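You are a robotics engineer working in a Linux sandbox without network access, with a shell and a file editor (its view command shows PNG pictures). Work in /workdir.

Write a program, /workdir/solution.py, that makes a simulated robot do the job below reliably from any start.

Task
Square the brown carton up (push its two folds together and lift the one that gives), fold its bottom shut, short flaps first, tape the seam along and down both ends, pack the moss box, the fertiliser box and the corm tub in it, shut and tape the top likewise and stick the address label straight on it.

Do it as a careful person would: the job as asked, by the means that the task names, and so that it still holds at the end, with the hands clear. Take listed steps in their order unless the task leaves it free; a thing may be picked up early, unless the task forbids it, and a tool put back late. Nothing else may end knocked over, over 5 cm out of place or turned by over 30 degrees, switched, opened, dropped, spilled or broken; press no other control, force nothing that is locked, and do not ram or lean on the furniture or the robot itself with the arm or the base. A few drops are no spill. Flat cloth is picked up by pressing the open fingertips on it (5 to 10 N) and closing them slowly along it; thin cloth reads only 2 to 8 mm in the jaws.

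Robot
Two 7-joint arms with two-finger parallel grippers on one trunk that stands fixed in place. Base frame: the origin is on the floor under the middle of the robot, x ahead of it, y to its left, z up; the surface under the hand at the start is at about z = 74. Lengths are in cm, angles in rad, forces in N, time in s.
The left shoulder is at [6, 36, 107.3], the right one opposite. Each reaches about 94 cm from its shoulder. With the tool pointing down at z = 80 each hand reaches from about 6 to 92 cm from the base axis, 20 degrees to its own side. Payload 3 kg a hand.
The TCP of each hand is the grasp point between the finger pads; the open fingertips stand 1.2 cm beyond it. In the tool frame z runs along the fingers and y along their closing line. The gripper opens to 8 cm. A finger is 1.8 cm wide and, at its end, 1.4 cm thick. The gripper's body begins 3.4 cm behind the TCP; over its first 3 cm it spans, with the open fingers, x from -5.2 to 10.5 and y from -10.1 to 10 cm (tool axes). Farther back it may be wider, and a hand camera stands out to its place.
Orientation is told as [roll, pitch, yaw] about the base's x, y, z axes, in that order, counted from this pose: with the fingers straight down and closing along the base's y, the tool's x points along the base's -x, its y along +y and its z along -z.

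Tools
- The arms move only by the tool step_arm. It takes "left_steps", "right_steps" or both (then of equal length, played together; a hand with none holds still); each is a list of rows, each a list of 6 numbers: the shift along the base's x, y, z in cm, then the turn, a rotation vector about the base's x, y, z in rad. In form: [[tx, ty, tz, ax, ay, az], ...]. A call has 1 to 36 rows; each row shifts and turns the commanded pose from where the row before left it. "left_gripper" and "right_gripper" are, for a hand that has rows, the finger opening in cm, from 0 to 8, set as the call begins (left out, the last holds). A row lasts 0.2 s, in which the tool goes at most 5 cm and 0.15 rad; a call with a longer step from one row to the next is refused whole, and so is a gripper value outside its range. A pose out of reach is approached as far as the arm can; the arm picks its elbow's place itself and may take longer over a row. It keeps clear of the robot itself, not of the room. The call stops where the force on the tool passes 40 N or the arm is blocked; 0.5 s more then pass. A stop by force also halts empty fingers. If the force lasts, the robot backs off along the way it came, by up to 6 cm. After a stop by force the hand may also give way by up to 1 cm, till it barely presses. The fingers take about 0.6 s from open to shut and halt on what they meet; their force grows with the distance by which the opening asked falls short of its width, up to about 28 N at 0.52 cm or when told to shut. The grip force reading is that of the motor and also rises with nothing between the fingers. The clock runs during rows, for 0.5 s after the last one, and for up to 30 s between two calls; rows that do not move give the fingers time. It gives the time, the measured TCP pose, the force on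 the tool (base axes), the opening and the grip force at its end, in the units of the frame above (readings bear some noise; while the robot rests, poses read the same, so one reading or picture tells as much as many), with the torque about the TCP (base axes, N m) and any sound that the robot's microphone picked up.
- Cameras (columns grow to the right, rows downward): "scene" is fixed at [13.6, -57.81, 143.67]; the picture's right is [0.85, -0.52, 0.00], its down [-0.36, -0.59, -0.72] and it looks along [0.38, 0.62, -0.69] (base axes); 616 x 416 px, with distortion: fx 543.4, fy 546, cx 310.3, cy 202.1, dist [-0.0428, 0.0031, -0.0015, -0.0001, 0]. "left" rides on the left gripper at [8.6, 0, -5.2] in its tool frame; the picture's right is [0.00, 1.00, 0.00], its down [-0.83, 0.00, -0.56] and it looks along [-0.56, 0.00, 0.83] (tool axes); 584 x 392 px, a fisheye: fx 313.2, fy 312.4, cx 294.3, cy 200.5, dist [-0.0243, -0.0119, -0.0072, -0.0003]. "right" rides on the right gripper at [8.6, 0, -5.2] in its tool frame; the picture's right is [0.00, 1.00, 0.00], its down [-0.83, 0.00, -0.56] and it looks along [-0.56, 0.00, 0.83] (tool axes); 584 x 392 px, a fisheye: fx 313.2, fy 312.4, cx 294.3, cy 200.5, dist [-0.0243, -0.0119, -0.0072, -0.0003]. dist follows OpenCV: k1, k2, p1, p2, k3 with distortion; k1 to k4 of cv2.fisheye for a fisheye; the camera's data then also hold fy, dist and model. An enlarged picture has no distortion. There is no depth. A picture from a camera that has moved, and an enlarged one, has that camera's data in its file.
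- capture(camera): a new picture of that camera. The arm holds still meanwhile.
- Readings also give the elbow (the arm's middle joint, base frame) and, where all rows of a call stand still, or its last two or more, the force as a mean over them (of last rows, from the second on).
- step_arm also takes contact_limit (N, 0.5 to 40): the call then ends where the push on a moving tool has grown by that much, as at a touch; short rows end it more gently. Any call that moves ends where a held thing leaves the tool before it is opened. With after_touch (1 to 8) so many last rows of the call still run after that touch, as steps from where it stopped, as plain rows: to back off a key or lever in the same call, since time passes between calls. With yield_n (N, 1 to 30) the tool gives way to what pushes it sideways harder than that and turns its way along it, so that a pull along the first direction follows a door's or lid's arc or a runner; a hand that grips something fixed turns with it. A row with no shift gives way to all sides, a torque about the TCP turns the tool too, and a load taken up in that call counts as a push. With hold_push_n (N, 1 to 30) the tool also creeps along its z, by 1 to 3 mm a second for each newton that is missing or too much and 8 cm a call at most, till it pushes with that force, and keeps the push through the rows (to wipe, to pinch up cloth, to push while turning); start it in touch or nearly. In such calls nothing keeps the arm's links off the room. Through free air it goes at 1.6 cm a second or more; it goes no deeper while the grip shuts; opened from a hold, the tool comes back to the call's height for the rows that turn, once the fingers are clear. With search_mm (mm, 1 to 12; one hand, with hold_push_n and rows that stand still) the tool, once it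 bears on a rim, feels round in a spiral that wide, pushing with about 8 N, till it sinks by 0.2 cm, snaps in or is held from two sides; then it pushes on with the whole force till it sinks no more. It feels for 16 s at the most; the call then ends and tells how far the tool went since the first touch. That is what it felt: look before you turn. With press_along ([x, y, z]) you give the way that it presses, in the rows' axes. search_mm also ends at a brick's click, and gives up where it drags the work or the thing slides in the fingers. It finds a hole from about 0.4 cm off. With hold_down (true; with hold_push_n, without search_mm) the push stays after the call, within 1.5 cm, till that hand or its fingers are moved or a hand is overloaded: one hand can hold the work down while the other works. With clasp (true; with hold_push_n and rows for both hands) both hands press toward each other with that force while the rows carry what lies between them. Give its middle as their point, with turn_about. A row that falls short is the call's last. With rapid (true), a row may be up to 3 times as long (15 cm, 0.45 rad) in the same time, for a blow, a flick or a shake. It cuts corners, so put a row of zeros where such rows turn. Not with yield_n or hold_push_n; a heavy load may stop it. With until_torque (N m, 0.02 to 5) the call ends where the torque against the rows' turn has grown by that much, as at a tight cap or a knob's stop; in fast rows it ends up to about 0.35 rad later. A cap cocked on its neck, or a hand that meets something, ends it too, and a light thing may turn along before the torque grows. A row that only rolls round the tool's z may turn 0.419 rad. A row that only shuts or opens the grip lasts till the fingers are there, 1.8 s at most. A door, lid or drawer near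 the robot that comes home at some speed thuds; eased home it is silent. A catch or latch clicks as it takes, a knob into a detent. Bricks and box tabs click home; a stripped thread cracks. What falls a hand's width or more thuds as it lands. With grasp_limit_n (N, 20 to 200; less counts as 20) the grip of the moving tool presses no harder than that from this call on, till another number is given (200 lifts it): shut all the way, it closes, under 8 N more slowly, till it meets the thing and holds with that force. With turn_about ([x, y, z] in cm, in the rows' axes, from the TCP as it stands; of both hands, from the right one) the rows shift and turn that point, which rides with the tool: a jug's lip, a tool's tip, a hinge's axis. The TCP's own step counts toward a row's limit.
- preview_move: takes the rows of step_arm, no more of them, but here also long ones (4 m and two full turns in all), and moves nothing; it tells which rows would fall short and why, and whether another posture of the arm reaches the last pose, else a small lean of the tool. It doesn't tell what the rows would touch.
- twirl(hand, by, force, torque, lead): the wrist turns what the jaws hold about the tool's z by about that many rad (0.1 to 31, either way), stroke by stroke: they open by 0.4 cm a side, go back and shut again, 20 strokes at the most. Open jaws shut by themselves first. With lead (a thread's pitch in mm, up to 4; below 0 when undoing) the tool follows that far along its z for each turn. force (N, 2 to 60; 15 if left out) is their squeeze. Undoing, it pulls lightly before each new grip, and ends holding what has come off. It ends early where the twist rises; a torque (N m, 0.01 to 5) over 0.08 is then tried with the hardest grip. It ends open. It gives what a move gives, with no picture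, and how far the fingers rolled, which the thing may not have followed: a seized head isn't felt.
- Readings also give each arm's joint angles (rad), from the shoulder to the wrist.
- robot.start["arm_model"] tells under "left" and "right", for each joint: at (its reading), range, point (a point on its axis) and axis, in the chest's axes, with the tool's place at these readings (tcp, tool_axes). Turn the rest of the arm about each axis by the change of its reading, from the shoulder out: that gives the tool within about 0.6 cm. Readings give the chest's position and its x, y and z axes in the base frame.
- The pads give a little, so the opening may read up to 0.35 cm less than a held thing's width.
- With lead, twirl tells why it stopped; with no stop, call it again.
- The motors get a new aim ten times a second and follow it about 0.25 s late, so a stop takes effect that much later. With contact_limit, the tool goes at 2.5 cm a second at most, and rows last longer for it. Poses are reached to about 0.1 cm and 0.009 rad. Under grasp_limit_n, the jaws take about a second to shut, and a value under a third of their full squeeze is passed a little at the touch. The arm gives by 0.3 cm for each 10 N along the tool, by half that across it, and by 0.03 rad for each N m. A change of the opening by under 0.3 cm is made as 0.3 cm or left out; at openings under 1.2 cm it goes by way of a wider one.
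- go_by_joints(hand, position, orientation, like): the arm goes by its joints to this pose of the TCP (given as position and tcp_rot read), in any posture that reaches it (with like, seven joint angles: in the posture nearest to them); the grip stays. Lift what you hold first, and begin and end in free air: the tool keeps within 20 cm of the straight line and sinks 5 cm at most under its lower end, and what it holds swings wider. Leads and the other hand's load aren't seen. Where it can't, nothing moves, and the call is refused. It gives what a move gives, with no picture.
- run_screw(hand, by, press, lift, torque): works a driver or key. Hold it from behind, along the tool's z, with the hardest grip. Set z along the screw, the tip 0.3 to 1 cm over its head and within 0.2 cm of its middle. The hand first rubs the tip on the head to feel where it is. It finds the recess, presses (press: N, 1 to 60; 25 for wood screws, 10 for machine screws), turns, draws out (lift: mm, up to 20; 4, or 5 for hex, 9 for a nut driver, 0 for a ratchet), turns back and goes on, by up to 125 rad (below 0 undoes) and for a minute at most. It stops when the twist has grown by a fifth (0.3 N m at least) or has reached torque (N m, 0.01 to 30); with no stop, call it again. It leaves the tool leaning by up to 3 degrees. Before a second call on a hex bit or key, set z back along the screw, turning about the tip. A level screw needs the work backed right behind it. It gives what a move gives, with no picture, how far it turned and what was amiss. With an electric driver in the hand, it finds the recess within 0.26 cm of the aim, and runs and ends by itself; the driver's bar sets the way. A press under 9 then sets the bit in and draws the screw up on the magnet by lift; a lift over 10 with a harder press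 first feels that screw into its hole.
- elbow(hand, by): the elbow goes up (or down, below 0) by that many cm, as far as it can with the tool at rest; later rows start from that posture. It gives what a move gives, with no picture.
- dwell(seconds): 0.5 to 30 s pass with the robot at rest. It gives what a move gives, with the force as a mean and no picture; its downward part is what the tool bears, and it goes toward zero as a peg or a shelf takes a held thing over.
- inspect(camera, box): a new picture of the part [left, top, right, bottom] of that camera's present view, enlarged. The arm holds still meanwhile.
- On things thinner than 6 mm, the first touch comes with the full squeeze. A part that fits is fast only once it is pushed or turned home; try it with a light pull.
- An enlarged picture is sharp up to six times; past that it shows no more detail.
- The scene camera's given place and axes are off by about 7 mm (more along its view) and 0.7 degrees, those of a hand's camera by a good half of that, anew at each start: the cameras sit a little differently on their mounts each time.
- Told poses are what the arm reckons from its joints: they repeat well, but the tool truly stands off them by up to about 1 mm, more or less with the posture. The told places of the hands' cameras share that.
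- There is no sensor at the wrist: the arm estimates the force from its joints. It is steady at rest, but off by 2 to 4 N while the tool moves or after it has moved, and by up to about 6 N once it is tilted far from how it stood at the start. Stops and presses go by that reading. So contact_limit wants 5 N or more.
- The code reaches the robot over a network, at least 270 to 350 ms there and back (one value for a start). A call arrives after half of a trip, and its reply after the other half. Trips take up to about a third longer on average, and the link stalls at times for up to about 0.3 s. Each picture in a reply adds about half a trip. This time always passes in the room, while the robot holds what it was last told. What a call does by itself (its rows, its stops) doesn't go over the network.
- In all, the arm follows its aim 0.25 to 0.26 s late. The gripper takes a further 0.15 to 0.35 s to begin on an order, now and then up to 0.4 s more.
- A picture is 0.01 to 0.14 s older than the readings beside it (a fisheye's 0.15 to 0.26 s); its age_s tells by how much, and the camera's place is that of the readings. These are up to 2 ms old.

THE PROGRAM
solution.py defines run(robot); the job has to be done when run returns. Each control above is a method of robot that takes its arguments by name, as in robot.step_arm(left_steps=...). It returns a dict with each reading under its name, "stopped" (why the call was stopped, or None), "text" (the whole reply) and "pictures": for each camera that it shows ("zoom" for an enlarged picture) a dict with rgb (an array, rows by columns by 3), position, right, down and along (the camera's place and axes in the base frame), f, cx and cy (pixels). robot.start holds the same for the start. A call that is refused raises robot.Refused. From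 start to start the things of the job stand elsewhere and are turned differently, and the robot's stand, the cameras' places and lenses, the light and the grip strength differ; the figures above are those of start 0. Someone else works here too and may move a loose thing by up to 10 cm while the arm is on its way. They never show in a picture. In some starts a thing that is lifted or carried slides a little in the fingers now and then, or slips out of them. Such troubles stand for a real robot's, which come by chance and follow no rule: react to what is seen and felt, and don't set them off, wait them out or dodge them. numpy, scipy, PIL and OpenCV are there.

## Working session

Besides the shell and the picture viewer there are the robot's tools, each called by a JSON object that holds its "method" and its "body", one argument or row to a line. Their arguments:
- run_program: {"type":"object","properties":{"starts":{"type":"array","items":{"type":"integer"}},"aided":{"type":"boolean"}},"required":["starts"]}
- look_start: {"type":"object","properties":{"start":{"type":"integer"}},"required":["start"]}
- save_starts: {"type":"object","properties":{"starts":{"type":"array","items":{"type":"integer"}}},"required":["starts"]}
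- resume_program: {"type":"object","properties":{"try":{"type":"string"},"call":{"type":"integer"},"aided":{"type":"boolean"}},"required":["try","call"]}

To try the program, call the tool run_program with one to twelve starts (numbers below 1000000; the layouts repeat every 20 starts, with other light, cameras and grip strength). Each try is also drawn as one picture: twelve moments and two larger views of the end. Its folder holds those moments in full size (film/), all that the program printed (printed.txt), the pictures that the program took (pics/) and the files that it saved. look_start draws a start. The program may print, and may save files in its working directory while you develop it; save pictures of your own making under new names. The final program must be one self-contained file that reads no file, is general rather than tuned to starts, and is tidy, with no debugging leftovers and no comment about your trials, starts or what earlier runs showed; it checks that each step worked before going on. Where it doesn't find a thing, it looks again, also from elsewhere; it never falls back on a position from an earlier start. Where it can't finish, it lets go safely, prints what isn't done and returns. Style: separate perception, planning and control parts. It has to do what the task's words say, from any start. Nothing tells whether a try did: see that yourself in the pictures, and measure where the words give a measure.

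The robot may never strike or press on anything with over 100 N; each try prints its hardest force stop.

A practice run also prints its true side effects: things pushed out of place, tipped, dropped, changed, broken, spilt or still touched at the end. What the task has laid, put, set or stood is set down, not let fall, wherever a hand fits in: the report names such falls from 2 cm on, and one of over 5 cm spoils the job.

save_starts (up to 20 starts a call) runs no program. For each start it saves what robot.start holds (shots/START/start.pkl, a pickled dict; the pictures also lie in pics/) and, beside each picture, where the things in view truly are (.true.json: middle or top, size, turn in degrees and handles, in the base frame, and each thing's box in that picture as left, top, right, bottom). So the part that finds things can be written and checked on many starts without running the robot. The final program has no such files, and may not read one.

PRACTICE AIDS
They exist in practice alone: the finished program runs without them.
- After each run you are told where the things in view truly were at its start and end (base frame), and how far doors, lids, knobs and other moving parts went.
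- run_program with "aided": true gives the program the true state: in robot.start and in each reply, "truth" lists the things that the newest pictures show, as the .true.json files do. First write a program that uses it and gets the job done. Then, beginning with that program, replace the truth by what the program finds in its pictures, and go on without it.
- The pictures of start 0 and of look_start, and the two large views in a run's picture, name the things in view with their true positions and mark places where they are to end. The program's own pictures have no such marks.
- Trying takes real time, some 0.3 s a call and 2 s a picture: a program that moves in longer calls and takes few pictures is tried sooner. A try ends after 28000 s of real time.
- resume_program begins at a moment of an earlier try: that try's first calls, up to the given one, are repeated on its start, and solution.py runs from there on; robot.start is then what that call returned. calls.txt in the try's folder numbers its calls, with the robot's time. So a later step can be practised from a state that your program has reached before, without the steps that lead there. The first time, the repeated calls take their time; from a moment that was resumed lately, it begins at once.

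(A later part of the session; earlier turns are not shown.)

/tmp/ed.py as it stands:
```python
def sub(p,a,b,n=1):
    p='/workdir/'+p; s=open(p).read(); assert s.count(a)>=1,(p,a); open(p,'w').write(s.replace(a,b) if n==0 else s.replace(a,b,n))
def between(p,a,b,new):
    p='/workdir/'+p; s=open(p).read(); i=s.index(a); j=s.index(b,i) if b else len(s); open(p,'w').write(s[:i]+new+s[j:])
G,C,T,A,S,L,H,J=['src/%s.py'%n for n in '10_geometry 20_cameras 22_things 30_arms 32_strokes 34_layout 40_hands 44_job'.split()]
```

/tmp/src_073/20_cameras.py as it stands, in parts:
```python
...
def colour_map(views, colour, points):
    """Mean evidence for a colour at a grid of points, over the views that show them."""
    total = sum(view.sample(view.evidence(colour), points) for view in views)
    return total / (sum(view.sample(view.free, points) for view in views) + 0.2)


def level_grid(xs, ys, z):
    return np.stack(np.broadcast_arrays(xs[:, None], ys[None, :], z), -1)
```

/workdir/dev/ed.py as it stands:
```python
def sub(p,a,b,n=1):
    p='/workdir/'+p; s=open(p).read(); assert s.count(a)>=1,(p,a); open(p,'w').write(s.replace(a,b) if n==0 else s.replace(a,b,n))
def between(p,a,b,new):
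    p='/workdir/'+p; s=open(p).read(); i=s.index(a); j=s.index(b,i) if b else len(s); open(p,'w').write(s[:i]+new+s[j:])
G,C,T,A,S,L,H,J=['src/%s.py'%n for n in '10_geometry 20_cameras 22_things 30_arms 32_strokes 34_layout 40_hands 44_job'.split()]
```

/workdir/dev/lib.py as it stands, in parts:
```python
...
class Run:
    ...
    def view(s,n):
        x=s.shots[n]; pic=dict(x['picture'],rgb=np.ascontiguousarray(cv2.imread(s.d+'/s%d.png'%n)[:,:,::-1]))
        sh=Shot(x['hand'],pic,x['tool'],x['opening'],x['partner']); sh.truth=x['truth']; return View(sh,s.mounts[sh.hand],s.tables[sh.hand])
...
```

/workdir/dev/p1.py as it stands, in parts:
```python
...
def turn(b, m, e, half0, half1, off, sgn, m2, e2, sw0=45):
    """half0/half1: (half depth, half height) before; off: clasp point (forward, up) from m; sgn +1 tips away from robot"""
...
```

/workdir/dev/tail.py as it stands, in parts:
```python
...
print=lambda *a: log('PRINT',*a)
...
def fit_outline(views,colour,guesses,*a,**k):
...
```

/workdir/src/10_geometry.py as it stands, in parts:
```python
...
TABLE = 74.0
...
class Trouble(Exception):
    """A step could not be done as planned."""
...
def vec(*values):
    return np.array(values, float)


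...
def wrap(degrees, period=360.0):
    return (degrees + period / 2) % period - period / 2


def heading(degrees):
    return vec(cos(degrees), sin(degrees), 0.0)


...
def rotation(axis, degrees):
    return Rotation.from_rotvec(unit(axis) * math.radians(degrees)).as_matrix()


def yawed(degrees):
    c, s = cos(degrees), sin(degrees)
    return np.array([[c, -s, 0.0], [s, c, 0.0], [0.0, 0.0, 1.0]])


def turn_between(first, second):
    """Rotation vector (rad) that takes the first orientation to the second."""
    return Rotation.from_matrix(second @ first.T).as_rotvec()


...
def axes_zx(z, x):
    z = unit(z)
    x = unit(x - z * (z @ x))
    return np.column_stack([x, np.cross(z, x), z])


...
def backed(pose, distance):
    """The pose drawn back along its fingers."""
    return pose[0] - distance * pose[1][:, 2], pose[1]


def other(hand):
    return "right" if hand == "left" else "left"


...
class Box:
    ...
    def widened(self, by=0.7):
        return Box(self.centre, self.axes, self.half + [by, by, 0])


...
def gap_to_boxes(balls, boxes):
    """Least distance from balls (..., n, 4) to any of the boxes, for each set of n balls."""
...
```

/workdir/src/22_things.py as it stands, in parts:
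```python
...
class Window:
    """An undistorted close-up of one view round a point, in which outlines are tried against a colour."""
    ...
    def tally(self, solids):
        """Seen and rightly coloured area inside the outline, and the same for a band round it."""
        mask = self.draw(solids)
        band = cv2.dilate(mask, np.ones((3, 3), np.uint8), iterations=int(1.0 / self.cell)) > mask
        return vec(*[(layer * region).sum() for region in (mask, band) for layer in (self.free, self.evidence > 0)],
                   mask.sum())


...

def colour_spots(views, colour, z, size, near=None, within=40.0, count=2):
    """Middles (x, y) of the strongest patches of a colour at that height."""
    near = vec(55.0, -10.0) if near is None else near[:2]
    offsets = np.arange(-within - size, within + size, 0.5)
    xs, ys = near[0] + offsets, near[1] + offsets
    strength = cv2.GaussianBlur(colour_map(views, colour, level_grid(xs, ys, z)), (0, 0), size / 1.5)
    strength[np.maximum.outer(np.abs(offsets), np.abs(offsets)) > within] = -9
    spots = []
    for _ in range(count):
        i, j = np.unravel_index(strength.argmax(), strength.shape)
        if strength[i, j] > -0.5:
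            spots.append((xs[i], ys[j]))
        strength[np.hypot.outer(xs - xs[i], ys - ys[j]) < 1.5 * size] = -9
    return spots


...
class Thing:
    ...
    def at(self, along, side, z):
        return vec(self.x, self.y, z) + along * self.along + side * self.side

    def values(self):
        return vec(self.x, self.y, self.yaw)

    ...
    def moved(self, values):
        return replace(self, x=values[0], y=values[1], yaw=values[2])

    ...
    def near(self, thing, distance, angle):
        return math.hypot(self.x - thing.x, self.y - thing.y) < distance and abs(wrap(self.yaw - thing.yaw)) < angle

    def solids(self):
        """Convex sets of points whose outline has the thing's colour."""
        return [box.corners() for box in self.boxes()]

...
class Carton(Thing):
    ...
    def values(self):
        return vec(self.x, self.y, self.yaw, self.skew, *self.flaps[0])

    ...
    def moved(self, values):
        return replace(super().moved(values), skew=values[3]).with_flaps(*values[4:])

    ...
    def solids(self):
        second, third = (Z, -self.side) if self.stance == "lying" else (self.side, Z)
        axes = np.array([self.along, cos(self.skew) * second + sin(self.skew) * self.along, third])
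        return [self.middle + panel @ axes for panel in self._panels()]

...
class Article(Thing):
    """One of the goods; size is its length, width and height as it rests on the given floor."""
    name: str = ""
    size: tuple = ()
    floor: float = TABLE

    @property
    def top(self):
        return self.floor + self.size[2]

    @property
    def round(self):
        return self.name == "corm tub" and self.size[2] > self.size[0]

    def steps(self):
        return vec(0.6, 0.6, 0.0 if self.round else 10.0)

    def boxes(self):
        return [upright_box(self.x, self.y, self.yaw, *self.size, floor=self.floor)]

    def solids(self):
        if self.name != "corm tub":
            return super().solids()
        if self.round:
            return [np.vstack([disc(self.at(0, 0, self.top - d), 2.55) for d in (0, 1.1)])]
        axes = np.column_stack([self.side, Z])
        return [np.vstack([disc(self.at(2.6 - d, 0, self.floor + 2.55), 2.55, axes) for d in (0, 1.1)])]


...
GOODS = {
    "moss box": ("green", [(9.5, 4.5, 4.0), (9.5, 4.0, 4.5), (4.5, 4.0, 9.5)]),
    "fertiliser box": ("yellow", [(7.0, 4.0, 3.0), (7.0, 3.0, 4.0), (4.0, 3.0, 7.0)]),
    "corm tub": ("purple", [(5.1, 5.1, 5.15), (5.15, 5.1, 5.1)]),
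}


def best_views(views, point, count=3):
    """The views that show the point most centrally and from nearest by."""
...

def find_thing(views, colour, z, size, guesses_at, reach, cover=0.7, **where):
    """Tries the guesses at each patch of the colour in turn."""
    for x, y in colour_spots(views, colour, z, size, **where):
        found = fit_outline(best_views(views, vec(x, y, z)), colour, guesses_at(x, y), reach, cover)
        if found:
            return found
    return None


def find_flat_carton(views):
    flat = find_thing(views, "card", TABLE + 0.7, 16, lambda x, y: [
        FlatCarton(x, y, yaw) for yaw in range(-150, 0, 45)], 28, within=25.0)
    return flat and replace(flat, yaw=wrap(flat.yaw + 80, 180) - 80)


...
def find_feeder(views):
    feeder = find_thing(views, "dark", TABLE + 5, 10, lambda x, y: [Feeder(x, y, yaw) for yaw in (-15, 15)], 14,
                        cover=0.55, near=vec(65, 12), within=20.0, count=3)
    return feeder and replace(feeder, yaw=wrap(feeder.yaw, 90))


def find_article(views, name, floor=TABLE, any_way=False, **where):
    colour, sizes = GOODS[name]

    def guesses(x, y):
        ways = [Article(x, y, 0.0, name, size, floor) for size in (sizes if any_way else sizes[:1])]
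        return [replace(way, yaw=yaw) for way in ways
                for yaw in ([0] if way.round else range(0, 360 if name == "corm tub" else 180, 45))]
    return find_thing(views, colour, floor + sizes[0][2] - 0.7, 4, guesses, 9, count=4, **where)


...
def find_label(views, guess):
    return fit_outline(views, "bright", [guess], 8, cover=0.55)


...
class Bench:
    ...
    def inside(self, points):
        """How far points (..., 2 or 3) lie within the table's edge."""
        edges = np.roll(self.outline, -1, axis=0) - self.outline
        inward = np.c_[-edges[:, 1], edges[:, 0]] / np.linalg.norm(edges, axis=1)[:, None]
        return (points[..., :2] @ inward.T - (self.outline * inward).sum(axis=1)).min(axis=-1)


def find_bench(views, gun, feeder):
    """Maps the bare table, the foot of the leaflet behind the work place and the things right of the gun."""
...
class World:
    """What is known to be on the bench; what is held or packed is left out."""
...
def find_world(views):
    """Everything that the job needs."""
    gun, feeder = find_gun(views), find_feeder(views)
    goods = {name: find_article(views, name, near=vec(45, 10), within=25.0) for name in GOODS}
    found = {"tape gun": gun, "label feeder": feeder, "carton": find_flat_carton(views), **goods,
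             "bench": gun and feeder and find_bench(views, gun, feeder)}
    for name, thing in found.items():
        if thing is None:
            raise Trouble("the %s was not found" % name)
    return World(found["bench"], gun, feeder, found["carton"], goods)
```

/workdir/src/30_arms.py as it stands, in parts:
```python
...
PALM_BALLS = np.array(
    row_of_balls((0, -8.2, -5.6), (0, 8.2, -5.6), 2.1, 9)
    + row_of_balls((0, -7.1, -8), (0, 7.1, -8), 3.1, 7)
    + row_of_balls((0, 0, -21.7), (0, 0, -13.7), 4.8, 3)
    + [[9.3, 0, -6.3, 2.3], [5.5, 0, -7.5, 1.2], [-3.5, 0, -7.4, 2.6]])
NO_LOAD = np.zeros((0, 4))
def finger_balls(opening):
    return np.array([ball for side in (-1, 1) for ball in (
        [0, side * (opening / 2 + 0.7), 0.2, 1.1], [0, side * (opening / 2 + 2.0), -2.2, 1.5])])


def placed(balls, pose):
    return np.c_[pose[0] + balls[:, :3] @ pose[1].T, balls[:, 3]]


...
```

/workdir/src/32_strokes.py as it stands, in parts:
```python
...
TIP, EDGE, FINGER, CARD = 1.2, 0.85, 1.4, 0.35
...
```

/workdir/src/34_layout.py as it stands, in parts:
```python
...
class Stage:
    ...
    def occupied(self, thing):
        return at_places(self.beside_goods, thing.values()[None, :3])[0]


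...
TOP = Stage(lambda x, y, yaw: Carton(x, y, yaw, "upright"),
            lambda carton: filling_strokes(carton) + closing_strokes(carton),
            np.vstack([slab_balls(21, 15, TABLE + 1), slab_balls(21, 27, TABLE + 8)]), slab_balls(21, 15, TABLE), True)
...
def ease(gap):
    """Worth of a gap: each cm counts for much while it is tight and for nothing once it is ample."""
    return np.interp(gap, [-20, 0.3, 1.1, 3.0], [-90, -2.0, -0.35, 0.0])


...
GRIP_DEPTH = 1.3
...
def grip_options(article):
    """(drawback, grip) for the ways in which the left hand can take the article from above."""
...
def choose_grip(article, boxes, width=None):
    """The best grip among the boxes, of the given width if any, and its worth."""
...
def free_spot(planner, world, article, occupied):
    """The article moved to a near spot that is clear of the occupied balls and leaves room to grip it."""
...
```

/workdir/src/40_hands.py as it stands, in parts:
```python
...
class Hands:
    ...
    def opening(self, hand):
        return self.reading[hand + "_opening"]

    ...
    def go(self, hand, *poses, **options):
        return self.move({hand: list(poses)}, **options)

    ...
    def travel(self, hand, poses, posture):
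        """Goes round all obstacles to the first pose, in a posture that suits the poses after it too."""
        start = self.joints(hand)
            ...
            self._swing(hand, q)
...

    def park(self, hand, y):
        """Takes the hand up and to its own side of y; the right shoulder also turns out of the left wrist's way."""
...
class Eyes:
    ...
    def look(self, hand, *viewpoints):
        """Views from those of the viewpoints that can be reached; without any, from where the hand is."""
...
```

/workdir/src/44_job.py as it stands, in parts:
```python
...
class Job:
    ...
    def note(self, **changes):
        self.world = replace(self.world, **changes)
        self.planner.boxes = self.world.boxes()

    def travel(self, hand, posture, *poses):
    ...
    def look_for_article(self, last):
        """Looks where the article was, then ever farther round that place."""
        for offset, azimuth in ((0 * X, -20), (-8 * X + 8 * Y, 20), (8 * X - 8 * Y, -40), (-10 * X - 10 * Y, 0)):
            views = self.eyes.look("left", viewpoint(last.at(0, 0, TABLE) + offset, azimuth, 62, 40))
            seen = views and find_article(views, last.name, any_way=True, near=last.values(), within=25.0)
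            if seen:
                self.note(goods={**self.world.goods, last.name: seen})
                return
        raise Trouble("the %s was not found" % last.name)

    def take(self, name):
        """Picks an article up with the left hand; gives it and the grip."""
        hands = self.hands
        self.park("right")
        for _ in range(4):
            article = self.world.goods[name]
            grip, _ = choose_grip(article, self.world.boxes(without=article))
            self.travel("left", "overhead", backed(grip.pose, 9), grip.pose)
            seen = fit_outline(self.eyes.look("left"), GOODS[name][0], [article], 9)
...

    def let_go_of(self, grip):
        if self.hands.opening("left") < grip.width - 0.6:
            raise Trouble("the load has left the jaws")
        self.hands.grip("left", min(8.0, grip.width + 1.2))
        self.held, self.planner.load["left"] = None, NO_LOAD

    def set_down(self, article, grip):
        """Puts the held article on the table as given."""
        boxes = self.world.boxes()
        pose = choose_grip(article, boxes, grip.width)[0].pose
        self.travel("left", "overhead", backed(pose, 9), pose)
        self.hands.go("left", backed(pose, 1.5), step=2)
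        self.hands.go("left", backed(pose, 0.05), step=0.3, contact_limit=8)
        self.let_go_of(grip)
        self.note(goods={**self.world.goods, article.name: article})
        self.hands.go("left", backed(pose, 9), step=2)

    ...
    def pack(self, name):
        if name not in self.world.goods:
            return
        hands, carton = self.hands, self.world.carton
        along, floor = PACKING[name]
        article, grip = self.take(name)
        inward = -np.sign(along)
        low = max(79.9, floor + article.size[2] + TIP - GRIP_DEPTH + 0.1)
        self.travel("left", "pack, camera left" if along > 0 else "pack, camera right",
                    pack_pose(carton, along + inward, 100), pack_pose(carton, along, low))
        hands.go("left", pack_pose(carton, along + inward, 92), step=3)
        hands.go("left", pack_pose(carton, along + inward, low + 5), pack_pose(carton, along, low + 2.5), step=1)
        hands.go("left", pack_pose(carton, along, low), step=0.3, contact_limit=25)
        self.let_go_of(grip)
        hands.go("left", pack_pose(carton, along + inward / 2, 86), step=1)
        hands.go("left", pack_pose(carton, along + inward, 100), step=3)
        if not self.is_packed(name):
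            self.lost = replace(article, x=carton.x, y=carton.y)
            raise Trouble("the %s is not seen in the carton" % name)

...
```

```bash
cd /workdir && sed -n '210,274p' src/34_layout.py; sed -n '145,237p' src/32_strokes.py; cat > /tmp/q.py <<'E'
exec(open('/workdir/dev/lib.py').read())
R=Run('075_start1')
for f in R.fits:
    if f['guesses'][0][0]=='Article' and f['ns'] and f['ns'][0]>290:
        print(f['ns'],f['guesses'][0][1]['name'],f.get('result'),list(f.keys()))
        v=R.view(f['ns'][0]); g=Article(**f['guesses'][0][1])
        W=Window(v,'green',np.vstack(g.solids()).mean(0),9,9/220)
        s,r,b,sp,a=W.tally(g.solids()); print(s/a,r/s,sp/b)
        break
E
python3 /tmp/q.py
```

```text
GRIP_DEPTH = 1.3


@dataclass
class Grip:
    """How an article is held: the tool's pose and the width between the jaws."""
    pose: tuple
    width: float

    @property
    def opening(self):
        return min(8.0, self.width + 2.4)

    def load(self, article):
        """The held article as balls in the tool's axes."""
        length, height = max(article.size[:2]), article.size[2]
        radius = math.hypot(min(article.size[:2]), height) / 2
        reach = max(0.0, length / 2 - radius + 0.5) * (Y if self.width == length else X)
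        middle = (TIP - GRIP_DEPTH + height / 2) * Z
        return np.array(row_of_balls(middle - reach, middle + reach, radius, 3))


def grip_options(article):
    """(drawback, grip) for the ways in which the left hand can take the article from above."""
    if article.round:
        ways = [(yaw, article.size[1], 0.0) for yaw in range(0, 360, 30)]
    else:
        ways = [(article.yaw + turn, article.size[1], 0.0) for turn in (0, 180)]
        ways += [(article.yaw + turn, article.size[0], 1.3) for turn in (90, 270) if article.size[0] < 7.2]
    for yaw, width, drawback in ways:
        for roll in (0, -6, 6, -12, 12):
            tool = rotation(heading(yaw), roll) @ axes_zx(-Z, heading(yaw))
            pose = article.at(0, 0, article.top - GRIP_DEPTH) - TIP * tool[:, 2], tool
            yield drawback + abs(roll) / 10 + abs(wrap(yaw - 165)) / 300, Grip(pose, width)


def choose_grip(article, boxes, width=None):
    """The best grip among the boxes, of the given width if any, and its worth."""
    options = []
    for drawback, grip in grip_options(article):
        if width not in (None, grip.width):
            continue
        balls = np.vstack([PALM_BALLS, finger_balls(grip.opening)])
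        gap = float(gap_to_boxes(placed(balls, grip.pose), [box.widened() for box in boxes]))
        options.append((ease(2 * gap + 0.5) - drawback, len(options), grip))
    worth, _, grip = max(options)
    return grip, worth


def free_spot(planner, world, article, occupied):
    """The article moved to a near spot that is clear of the occupied balls and leaves room to grip it."""
    boxes, shoulder = world.boxes(without=article), planner.arms["left"].points[0]
    xs, ys = np.arange(26.0, 76), np.arange(world.feeder.y - 32, world.feeder.y + 14)
    places = np.stack(np.meshgrid(xs, ys, [0] if article.round else np.arange(0, 180, 30)), -1).reshape(-1, 3)
    foot = slab_balls(*article.size[:2], TABLE + 1)
    places = places[(world.bench.inside(at_places(foot, places)).min(axis=1) > 1.0) & (gaps_at(foot, places, boxes) > 0.5)
                    & (np.linalg.norm(places[:, :2] - shoulder[:2], axis=1) < 73)]
    low = occupied[occupied[:, 2] - occupied[:, 3] < article.top + 2]
    gaps = np.array([gap_to_boxes(low, [article.moved(place).boxes()[0].widened()]) for place in places])
    if len(places) == 0 or gaps.max() < GOODS_GAP:
        return article
    scores = ease(2 * gaps) - np.linalg.norm(places[:, :2] - article.values()[:2], axis=1) / 40
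    return article.moved(best_place(places, scores, lambda place: choose_grip(article.moved(place), boxes)[1], 300))
        point = carton.middle + (4.55 + lift) * Z - 6.5 * inward + 5 * along + 0.2 * face
        pair.append(leaning(point, inward, np.interp(angle, [-80, 0, 22], [last_tilt, 28, 30]), -EDGE, camera_up=False))
    return pair


def seam_point(carton, along, height, side=0.0):
    return carton.middle + (4.8 + height) * Z + along * carton.along + side * carton.side


def seam_holder(carton, height, along=5.0, side=0.0, turn=35.0):
    """The open left hand with one finger on each long flap, aslant so that the gun can pass."""
    return leaning(seam_point(carton, along, height, side), yawed(turn) @ carton.side, 52, -EDGE, camera_up=False)


def end_holder(carton, height, side=-4.4):
    """The open left hand beside the laid tape."""
    return seam_holder(carton, height, -4.4, side, 10)


def holder_change(carton):
    """The left hand's way from the seam to where it waits for the gun to pass."""
    return [seam_holder(carton, 2.5, 5, -4), seam_holder(carton, 4, -1, -8, 25), end_holder(carton, 4, -8)]


# The gun is gripped next to its roll, with the hand tilted so that the handle rests against the camera.
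GUN_GRIP, GUN_TILT = vec(-4.2, -1.72, 0.0), 17.0
GUN_AXES = np.column_stack([(-cos(GUN_TILT), 0, sin(GUN_TILT)), Y, (-sin(GUN_TILT), 0, -cos(GUN_TILT))])
ROLLER = GUN_AXES @ vec(18.35, -3.28, 0.0)
GUN_BALLS = placed(np.array(
    row_of_balls((-14, -1.7, 0), (-3, -1.7, 0), 1.6, 6) + row_of_balls((14.2, -5, -1.7), (14.2, -5, 1.7), 1.3, 3)
    + row_of_balls((-2, -2, -1.3), (12, -3.5, -1.3), 1.6, 7)
    + [np.r_[point, 2.9] for point in disc(vec(*Gun.HUB, 0), 3)[::3]]), (-GUN_AXES @ GUN_GRIP, GUN_AXES))

# The roller's way as (along, height over the top, the gun's lean): up the left wall, along the seam, down the right wall.
TAPE_START = [(-15, 7, 10), (-14, -3.8, 10), (-12.3, -3.8, 10)]
TAPE_UP = [(-10.5, -3.8, 10), (-10.5, -1.2, 10)]
TAPE_CORNER = [(-10.5, 0, 10), (-10.7, 0.5, 10), (-10.5, 1.0, 10), (-9.3, 1.0, 8), (-8, 0.8, 8)]
TAPE_ALONG = [(-5.5, 0.8, 8), (8.5, 0.8, 10)]
TAPE_OVER = [(10.3 + 0.9 * sin(turn), 0.9 * cos(turn) - 0.05, 10 + turn * 2 / 3) for turn in (0, 15, 30, 45, 60, 75, 90)]
TAPE_DOWN = [(11.15, -0.7, 70), (10.7, -1.1, 70), (10.7, -4.6, 70)]
TAPE_CUT = [(11.35, -4.6, lean) for lean in (55, 45, 38, 33, 29, 25)]
TAPE_AWAY = [(13, -4.6, 25), (16, -3, 25), (17, 6, 25)]


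def gun_grip(gun, height=0.0):
    return gun.at(*GUN_GRIP[:2], 76.9 + height), yawed(gun.yaw) @ GUN_AXES.T


def tape_poses(carton, stations, longer=0.0):
    """Tool poses for the roller's stations; the roller stands so much farther from the jaws than usual."""
    poses = []
    for along, height, lean in stations:
        nose = -cos(lean) * Z - sin(lean) * carton.along
        roll = sin(lean) * Z - cos(lean) * carton.along
        tool = np.column_stack([nose, roll, np.cross(nose, roll)]) @ GUN_AXES.T
        poses.append((seam_point(carton, along, height) - tool @ ROLLER - longer * nose, tool))
    return poses


# Where each of the goods goes: its place along the carton and the height that it rests at.
PACKING = {"moss box": (4.0, 74.8), "fertiliser box": (4.0, 78.8), "corm tub": (-4.0, 74.8)}


def pack_pose(carton, along, z):
    """The hand over the carton's long axis, its camera over the other half."""
    return carton.at(along, 0, z), axes_zx(-Z, -np.sign(along) * carton.along)


LABEL_BALLS = np.array(row_of_balls((0, 0, 3), (0, 0, 7), 3.2, 3))


def label_grip(label):
    """The jaws, tilted to clear the table, round the end of the label that juts from the feeder."""
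    fingers = cos(40) * label.along - sin(40) * Z
    return label.at(-1.43, 0, label.z + 0.4) - (1.35 + TIP) * fingers, axes_zx(fingers, -label.side)


def label_spot(carton):
    """Where the label is to lie: on the near half of the top, along the seam."""
    x, y, z = seam_point(carton, 0, 0, -3.2)
    return Label(x, y, carton.yaw, z)


def label_lay(spot, height=0.0):
    """The held label slants down so that its free third lies on the spot."""
    fingers = cos(46) * spot.along - sin(46) * Z
    return spot.at(1.43, 0, spot.z + height) - 5.1 * fingers, axes_zx(fingers, -spot.side)


def label_press(spot, along, height, tilt=42.0):
    return leaning(spot.at(along, 0, spot.z + height), -spot.along, tilt, -EDGE, camera_up=False)


[299] moss box None ['ns', 'colour', 'guesses', 'a', 'k', 'stage']
1.0 0.6678656324283748 0.0016483516483516484
```

```bash
cd /workdir && cat > /tmp/ed1.py <<'E'
exec(open('/workdir/dev/ed.py').read())
between(T,'def find_thing(','def find_flat_carton','''def find_thing(views, colour, z, size, guesses_at, reach, cover=0.7, bench=None, **where):
    """Tries the guesses at each patch of the colour in turn; with a bench, only at those on it."""
    for x, y in colour_spots(views, colour, z, size, bench=bench, **where):
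        found = fit_outline(best_views(views, vec(x, y, z)), colour, guesses_at(x, y), reach, cover)
        if found:
            return found
    return None


''')
sub(T,'def find_thing(views, colour, z, size, guesses_at, reach, cover=0.7, bench=None, **where):\n    """Tries the guesses at each patch of the colour in turn; with a bench, only at those on it."""\n    for x, y in colour_spots(views, colour, z, size, bench=bench, **where):',
 'def find_thing(views, colour, z, size, guesses_at, reach, cover=0.7, **where):\n    """Tries the guesses at each patch of the colour in turn."""\n    for x, y in colour_spots(views, colour, z, size, **where):')
sub(T,'''within=40.0, count=2):
    """Middles (x, y) of the strongest patches of a colour at that height."""''','''within=40.0, count=2, bench=None):
    """Middles (x, y) of the strongest patches of a colour at that height; with a bench, only those over it."""''')
sub(T,'''    strength = cv2.GaussianBlur(colour_map(views, colour, level_grid(xs, ys, z)), (0, 0), size / 1.5)
''','''    grid = level_grid(xs, ys, z)
    strength = cv2.GaussianBlur(colour_map(views, colour, grid), (0, 0), size / 1.5)
    if bench:
        strength[bench.inside(grid) < 0.5] = -9
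''')
sub(T,'def find_article(views, name, floor=TABLE, any_way=False, **where):','def find_article(views, name, any_way=False, **where):')
sub(T,'Article(x, y, 0.0, name, size, floor) for','Article(x, y, 0.0, name, size) for')
sub(T,'floor + sizes[0][2] - 0.7, 4, guesses, 9, count=4, **where)','TABLE + sizes[0][2] - 0.7, 4, guesses, 9, PRINTED, count=4, **where)')
sub(T,'''    "corm tub": ("purple", [(5.1, 5.1, 5.15), (5.15, 5.1, 5.1)]),
}
''','''    "corm tub": ("purple", [(5.1, 5.1, 5.15), (5.15, 5.1, 5.1)]),
}
PRINTED = 0.5  # the least share of a printed thing's outline that shows its colour
''')
sub(T,'''    goods = {name: find_article(views, name, near=vec(45, 10), within=25.0) for name in GOODS}
    found = {"tape gun": gun, "label feeder": feeder, "carton": find_flat_carton(views), **goods,
             "bench": gun and feeder and find_bench(views, gun, feeder)}
''','''    bench = gun and feeder and find_bench(views, gun, feeder)
    goods = {name: find_article(views, name, near=vec(45, 10), within=25.0, bench=bench) for name in GOODS}
    found = {"tape gun": gun, "label feeder": feeder, "bench": bench, "carton": find_flat_carton(views), **goods}
''')
sub(T,'World(found["bench"], gun','World(bench, gun')
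sub(T,'''    """One of the goods; size is its length, width and height as it rests on the given floor."""
    name: str = ""
    size: tuple = ()
    floor: float = TABLE
''','''    """One of the goods; size is its length, width and height as it rests."""
    name: str = ""
    size: tuple = ()
''')
sub(T,'return self.floor + self.size[2]','return TABLE + self.size[2]')
sub(T,'*self.size, floor=self.floor)]','*self.size)]')
sub(T,'self.floor + 2.55','TABLE + 2.55')
sub(T,'cover=0.55, near=vec(65, 12)','PRINTED, near=vec(65, 12)')
sub(T,'[guess], 8, cover=0.55)','[guess], 8, PRINTED)')

between(L,'@dataclass\nclass Grip:','    @property','''@dataclass
class Grip:
    """How an article is held: the tool's pose, the width between the jaws and how far the hand leans back."""
    pose: tuple
    width: float
    pitch: float

''')
between(L,'    for yaw, width, drawback in ways:','def free_spot','''    for (yaw, width, drawback), roll, pitch in product(ways, (0, -6, 6, -12, 12), pitches):
        tool = rotation(heading(yaw), roll) @ rotation(heading(yaw - 90), pitch) @ axes_zx(-Z, heading(yaw))
        pose = article.at(0, 0, article.top - GRIP_DEPTH) - TIP * tool[:, 2], tool
        yield drawback + abs(roll) / 10 + pitch / 15 + abs(wrap(yaw - 165)) / 300, Grip(pose, width, pitch)


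def rank_grips(article, boxes, pitches=(0,)):
    """(worth, grip) for each grip among the boxes, the best first."""
    boxes, ranked = [box.widened() for box in boxes], []
    for drawback, grip in grip_options(article, pitches):
        balls = np.vstack([PALM_BALLS, finger_balls(grip.opening)])
        ranked.append((ease(2 * float(gap_to_boxes(placed(balls, grip.pose), boxes)) + 0.5) - drawback, grip))
    return sorted(ranked, key=lambda option: -option[0])


''')
sub(L,'def grip_options(article):','def grip_options(article, pitches):')
sub(L,'choose_grip(article.moved(place), boxes)[1], 300)','rank_grips(article.moved(place), boxes)[0][0], 300)')
E
python3 /tmp/ed1.py; sed -n 1,22p src/10_geometry.py; sed -n '/^def ease/,/^def choose_work/p' src/34_layout.py; sed -n '/^PALM_BALLS/,/^class/p' src/30_arms.py | head -40; sed -n '/    def way/,$p' src/30_arms.py; grep -n "choose_grip\|\.floor" -r src dev/*.py
```

```text
"""Make up a carton, pack it, tape it shut and label it with a two-armed robot.

The file has four parts: geometry, perception, planning and control.
Lengths are in cm and angles in degrees unless a name says otherwise.
A pose is a pair (position, rotation matrix) in the base frame.
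"""
import math
from contextlib import suppress
from dataclasses import dataclass, field, replace
from functools import partial
from itertools import product

import cv2
import numpy as np
from scipy.optimize import least_squares
from scipy.spatial.transform import Rotation

# ======================================================================================
# Geometry
# ======================================================================================

X, Y, Z = np.eye(3)
def ease(gap):
    """Worth of a gap: each cm counts for much while it is tight and for nothing once it is ample."""
    return np.interp(gap, [-20, 0.3, 1.1, 3.0], [-90, -2.0, -0.35, 0.0])


def choose_work_place(planner, world, stage, goods):
PALM_BALLS = np.array(
    row_of_balls((0, -8.2, -5.6), (0, 8.2, -5.6), 2.1, 9)
    + row_of_balls((0, -7.1, -8), (0, 7.1, -8), 3.1, 7)
    + row_of_balls((0, 0, -21.7), (0, 0, -13.7), 4.8, 3)
    + [[9.3, 0, -6.3, 2.3], [5.5, 0, -7.5, 1.2], [-3.5, 0, -7.4, 2.6]])
NO_LOAD = np.zeros((0, 4))


def finger_balls(opening):
    return np.array([ball for side in (-1, 1) for ball in (
        [0, side * (opening / 2 + 0.7), 0.2, 1.1], [0, side * (opening / 2 + 2.0), -2.2, 1.5])])


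def placed(balls, pose):
    return np.c_[pose[0] + balls[:, :3] @ pose[1].T, balls[:, 3]]


class Arm:
    def way(self, hand, start, poses, seeds, partner):
        """Joint angles to go through to the first pose, in a posture that suits the poses after it too."""
        for goal in self.postures(hand, poses, seeds, partner)[:3]:
            clear = min(self.gap(hand, goal, partner), self.body_gap(self.balls(hand, goal), partner)) > -0.5
            for margin in (4.0, 2.0) if clear else ():
                corners = self.route(hand, start, goal, partner, margin)
                if corners:
                    return [q for a, b in zip(corners, corners[1:]) for q in self.legs(hand, a, b, partner)]
        raise NoWay("no way found for the %s arm" % hand)

    def legs(self, hand, start, goal, partner):
        """Splits a straight joint move into legs that leave the robot no cause or room for a detour of its own."""
        postures = np.linspace(start, goal, 9)
        track = np.array([self.arms[hand].pose(q)[0] for q in postures])
        swing = np.linalg.norm(track - np.linspace(track[0], track[-1], 9), axis=1).max()
        ample = min(self.body_gap(self.balls(hand, q), partner) for q in postures[1:-1]) > 4
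        if swing < 12 and track[:, 2].min() > min(track[0, 2], track[-1, 2]) - 3 and (ample or np.abs(goal - start).max() < 0.4):
            return [goal]
        return self.legs(hand, start, postures[4], partner) + self.legs(hand, postures[4], goal, partner)


def view_pose(eye, target, down):
    """Tool pose that puts the hand's camera at the eye, looking at the target."""
    tool = squared_up(axes_zy(target - eye, down) @ LENS_AXES.T)
    return eye - tool @ LENS, tool


def viewpoint(target, azimuth, elevation, distance):
    """Tool pose from which the camera looks along the azimuth and down at the target."""
    eye = target + distance * (sin(elevation) * Z - cos(elevation) * heading(azimuth))
    return view_pose(eye, target, heading(azimuth) + 0.3 * Z)


def survey_viewpoints(hand):
    """Five views of this hand's half of the bench; the last is the farthest out of the other hand's way."""
    views = [((50, 7, 116), (48, 10, 74), -30), ((42, 14, 112), (66, 4, 76), 25), ((60, 18, 114), (52, 10, 74), 70),
             ((58, 30, 112), (62, 4, 74), -70), ((36, 28, 118), (42, 24, 74), 0)]
    sign = 1 if hand == "left" else -1
    return [view_pose(vec(*eye) * [1, sign, 1] - 10 * Y, vec(*target) * [1, sign, 1] - 10 * Y, heading(sign * yaw))
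            for eye, target, yaw in views]


src/44_job.py:98:            grip, _ = choose_grip(article, self.world.boxes(without=article))
src/44_job.py:132:        pose = choose_grip(article, boxes, grip.width)[0].pose
```

```bash
cd /workdir && cat > /tmp/ed1.py <<'E'
exec(open('/workdir/dev/ed.py').read())
sub(J,'near=last.values(), within=25.0)','near=last.values(), within=25.0,\n                                          bench=self.world.bench)')
between(J,'    def take(self, name):','    def let_go_of','''    def reach_for(self, grips):
        """Brings the left hand to 9 cm short of the first of the grips that it can reach."""
        for grip in grips[:12]:
            with suppress(NoWay):
                self.travel("left", "overhead", backed(grip.pose, 9), grip.pose)
                return grip
        raise Trouble("no grip can be reached")

    def close_in(self, name, pitches):
        """Lowers the open jaws round an article, by another grip if the hand lands on something."""
        hands, failed = self.hands, []
        for _ in range(8):
            article = self.world.goods[name]
            ranked = rank_grips(article, self.world.boxes(without=article), pitches)
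            grip = self.reach_for([grip for _, grip in ranked if not any(map(grip.resembles, failed))])
            seen = fit_outline(self.eyes.look("left"), GOODS[name][0], [article], 9, PRINTED)
            if seen is None:
                self.look_for_article(article)
                continue
            self.note(goods={**self.world.goods, name: seen})
            if seen.near(article, 1.0, 8):
                turn = yawed(seen.yaw - article.yaw)
                grip.pose = seen.at(0, 0, 0) + turn @ (grip.pose[0] - article.at(0, 0, 0)), turn @ grip.pose[1]
                hands.go("left", backed(grip.pose, 4), step=2, grip=grip.opening)
                if not hands.go("left", grip.pose, step=0.5, contact_limit=9):
                    return seen, grip
                hands.go("left", backed(grip.pose, 9), step=1.5)
                failed.append(grip)
        raise Trouble("the jaws could not be set round the %s" % name)

    def take(self, name, pitches=(0, 20, 35)):
        """Picks an article up with the left hand; gives it and the grip."""
        hands = self.hands
        self.park("right")
        article, grip = self.close_in(name, pitches)
        hands.grip("left", 0, grasp_limit_n=20)
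        if abs(hands.opening("left") - grip.width) > 0.6:
            hands.grip("left", grip.opening)
            raise Trouble("the %s is not in the jaws" % name)
        self.note(goods={key: thing for key, thing in self.world.goods.items() if key != name})
        self.held, self.planner.load["left"] = (article, grip), grip.load(article)
        hands.go("left", backed(grip.pose, 2), step=0.7)
        hands.go("left", backed(grip.pose, 9), step=2.5)
        return article, grip

''')
between(J,'        boxes = self.world.boxes()\n        pose = choose_grip','        self.hands.go("left", backed(pose, 1.5)','''        ranked = rank_grips(article, self.world.boxes(), (grip.pitch,))
        pose = self.reach_for([other for _, other in ranked if other.width == grip.width]).pose
''')
sub(J,'''        article, grip = self.take(name)
        inward''','''        article, grip = self.take(name)
        if grip.pitch:
            self.set_down(free_spot(self.planner, self.world, article, TOP.occupied(carton)), grip)
            article, grip = self.take(name, pitches=(0,))
        inward''')
sub(J,'''None, NO_LOAD

    def get_clear''','''None, NO_LOAD
                self.hands.grip("left", 8)

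    def get_clear''')
sub(L,'''    def load(self, article):''','''    def resembles(self, other):
        shift, turn = self.pose[0] - other.pose[0], turn_between(self.pose[1], other.pose[1])
        return np.linalg.norm(shift) < 2 and np.linalg.norm(turn) < math.radians(14)

    def load(self, article):''')
sub(J,'[other for _, other in ranked if other.width == grip.width]','[option for _, option in ranked if option.width == grip.width]')
E
python3 /tmp/ed1.py; grep -n "state" runs/075_start5/printed.txt | tail -12; grep -n "state" runs/075_start1/printed.txt | tail -3; cat build; ./fk 1 2>&1 | tail -5
```

```text
#!/usr/bin/env python3
"""./build final | ./build [last step] [run dir, step to resume from]"""
import glob,sys,base64,pickle,os
s='\n\n'.join(open(f).read().strip()+'\n' for f in sorted(glob.glob('/workdir/src/*.py')))
a=sys.argv[1:]
if a[:1]!=['final']:
    res=None
    if len(a)>1:
        raw=open('/workdir/runs/%s/state%s.pkl'%(a[1],a[2]),'rb').read(); res=base64.b64encode(raw).decode(); print('call',pickle.loads(raw)['n'])
    s+='\nPEEK=%r\nPEEK_THINGS=%r\nJOB_LINE=%d'%(os.environ.get('PEEK','').split(),[x for x in os.environ.get('THINGS','').split(',') if x],s[:s.index('# Control: the job')].count('\n')-1)
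    s+='\nSTRICT=%r'%bool(os.environ.get('STRICT'))
    s+='\nLAST=%s\nRESUME=%r\n'%(a[0] if a else 99,res)+open('/workdir/dev/tail.py').read()
if os.environ.get('EXP'): s+='\n'+open(os.environ['EXP']).read()
open('/workdir/solution.py','w').write(s)
compile(s,'solution.py','exec')
import subprocess
os.makedirs('/tmp/smoke',exist_ok=True)
subprocess.run(['python3','-c',"""
import runpy,pickle
class Done(BaseException): pass
class R:
    class Refused(Exception): pass
    start=pickle.load(open('/workdir/shots/0/start.pkl','rb'))
    def __getattr__(s,n):
        def f(**k): raise Done
        return f
try: runpy.run_path('/workdir/solution.py')['run'](R()); print('SMOKE: no call', open('log.txt').read()[-600:])
except Done: print('smoke ok')
"""],cwd='/tmp/smoke')
1:[ 50. -20. -91.] [ 51. -20. -91.] [ 51. -20. -91.] [ 48. -26. -91.] calls 517 robot 1217s cpu 15s  
```

```bash
cd /workdir && ./build 99 075_start1 10; cat dev/tail.py | wc; cat sm
```

```text
smoke ok
call 297
    141     678    8733
#!/bin/bash
# ./sm run... : summary
for r in "$@"; do for d in /workdir/runs/$r*; do echo "== $(basename $d)"; grep -E "TROUBLE|CRASH|TAPE|MOVED|PRINT|REFUSED|None|Error|PLACES" $d/log.txt | grep -v "MOVED.*packed" | sed 's/PRINT Trouble while trying to/T:/; s/REFUSED go_by_joints it found no way there; nothing moved/REFUSED/' | cut -c1-${W:-170} | uniq; done; done
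```

{"method": "resume_program", "body": {
  "try": "075_start1",
  "call": 297,
  "aided": true
}}

```text
start 1: the program ran to its end; ended at 1308 s after 250 calls; force stops 0; side effects: none; picture: runs/076_start1/film.png
truly, at the start (base frame, cm): brown carton middle [61.1, -18.2, 74.2], turned -107.0 degrees; moss box middle [57.4, -1.3, 76.0], turned -88.0 degrees; brown carton inside top [57.3, -17.0, 80.8], turned -107.0 degrees; fertiliser box middle [59.2, 9.7, 75.5], turned 144.0 degrees; corm tub middle [46.7, -4.6, 76.6], turned -18.0 degrees; address label middle [70.0, 8.5, 81.5], turned -92.0 degrees; brown carton back bottom flap middle [49.7, -28.2, 75.0], turned to 0.0 degrees (shut 90.0, open 0.0); brown carton back wall middle [57.2, -30.6, 75.0], turned to 178.0 degrees (shut 90.0, open 0.0); label feeder middle [74.0, 8.4, 77.7], turned -92.0 degrees; brown carton front bottom flap middle [53.5, -15.8, 74.2], turned to 0.0 degrees (shut 90.0, open 0.0); brown carton back top flap middle [64.7, -32.9, 75.0], turned to 0.0 degrees (shut 90.0, open 0.0); brown carton left bottom flap middle [55.0, -12.6, 74.8], turned to 0.0 degrees (shut 90.0, open 0.0); brown carton left wall middle [62.1, -14.8, 74.8], turned to 2.0 degrees (shut 90.0, open 0.0); brown carton front top flap middle [68.6, -20.5, 74.2], turned to 0.0 degrees (shut 90.0, open 0.0); green tape gun middle [60.5, -52.8, 76.9], turned -8.0 degrees; brown carton left top flap middle [69.3, -17.0, 74.8], turned to 0.0 degrees (shut 90.0, open 0.0)
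truly, at the end (base frame, cm): brown carton middle [58.3, -20.6, 78.7], turned -93.0 degrees; address label middle [48.5, -20.8, 83.5], turned 178.0 degrees; square post middle [66.7, -69.5, 83.2], turned -90.0 degrees; green tape gun middle [60.6, -52.8, 76.9], turned -9.0 degrees; square post middle [73.3, -69.5, 83.2], turned -90.0 degrees; seedling pot middle [58.0, -69.5, 78.0], turned -170.0 degrees; seedling pot middle [49.5, -69.5, 78.0], turned 170.0 degrees; post holder middle [70.0, -69.5, 75.4], turned -90.0 degrees; light module middle [44.6, -75.2, 74.9], turned 90.0 degrees; brown carton right top flap middle [51.2, -27.4, 82.9], turned to 90.0 degrees (shut 90.0, open 0.0); brown carton right wall middle [51.1, -30.7, 78.7], turned to 87.9 degrees (shut 90.0, open 0.0); brown carton left top flap middle [52.1, -13.7, 82.9], turned to 90.0 degrees (shut 90.0, open 0.0); brown carton left wall middle [52.1, -10.4, 78.7], turned to 87.9 degrees (shut 90.0, open 0.0); brown carton front top flap middle [55.0, -20.5, 83.3], turned to 90.2 degrees (shut 90.0, open 0.0); brown carton back top flap middle [48.3, -20.6, 83.3], turned to 90.3 degrees (shut 90.0, open 0.0)
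truly, parts that move: brown carton back bottom flap turns from 90 (shut) to 0 (open) degrees: 0 at the start, -1.5 to 90.4 on the way, 90 at the end; brown carton back wall turns from 90 (shut) to 0 (open) degrees: 178 at the start, 45.1 to 178 on the way, 92.1 at the end; brown carton front bottom flap turns from 90 (shut) to 0 (open) degrees: 0 at the start, -0.3 to 90.4 on the way, 90 at the end; brown carton back top flap turns from 90 (shut) to 0 (open) degrees: 0 at the start, -98.5 to 90.4 on the way, 90.3 at the end; brown carton left bottom flap turns from 90 (shut) to 0 (open) degrees: 0 at the start, -4.5 to 133.9 on the way, 89.6 at the end; brown carton left wall turns from 90 (shut) to 0 (open) degrees: 2 at the start, 2 to 134.9 on the way, 87.9 at the end; brown carton front top flap turns from 90 (shut) to 0 (open) degrees: 0 at the start, -100.7 to 90.4 on the way, 90.2 at the end; brown carton left top flap turns from 90 (shut) to 0 (open) degrees: 0 at the start, -4.4 to 113.3 on the way, 90 at the end
```

```bash
cd /workdir; ./sm 076; cat runs/076_start1/printed.txt | tail -8 | cut -c1-250; tail -5 runs/076_start1/log.txt | cut -c1-400; grep -n "TAPE" dev/tail.py | cut -c1-600
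```

```text
== 076_start1
  MOVED moss box (57.4 -1.3 76.0) -> (55.7 -0.5 76.0)
  MOVED moss box (55.7 -0.5 76.0) -> (51.1 -23.4 76.7)
T: pack the fertiliser box: the fertiliser box is not in the jaws.
  MOVED fertiliser box (59.2 9.7 75.5) -> (53.5 11.3 75.5)
  MOVED fertiliser box (53.5 11.3 75.5) -> (54.9 11.6 75.5)
  MOVED fertiliser box (54.9 11.6 75.5) -> (51.1 -23.5 80.2)
  MOVED corm tub (47.0 9.6 76.6) -> (51.5 -16.0 77.3)
  MOVED corm tub (51.5 -16.0 77.3) -> (52.0 -16.1 77.3)
  MOVED moss box (51.3 -23.4 76.7) -> (51.7 -24.4 76.7)
  MOVED fertiliser box (51.2 -23.5 80.2) -> (51.7 -24.5 80.2)
  MOVED corm tub (52.0 -16.1 77.3) -> (52.3 -17.1 77.3)
  TAPE down 6.0 8.0 off 0.1 -0.1 []
PRINT The job is done.
  FIT Label  (48.6 -20.8 -92.4) v4 ERR -0.03 0.05 -0.4 | z83.5 tilt0
  #546 step leave:637 L(38.0 12.4 112.0) F(-1 -1 -1) o7.99
  #547 step leave:637 R(56.5 -57.3 107.8) F(-0 2 -1) o7.99
PRINT The job is done.
END
97:    r=_unt(c,views); log('  TAPE down',*prof,'off',*mid,r); return r
```

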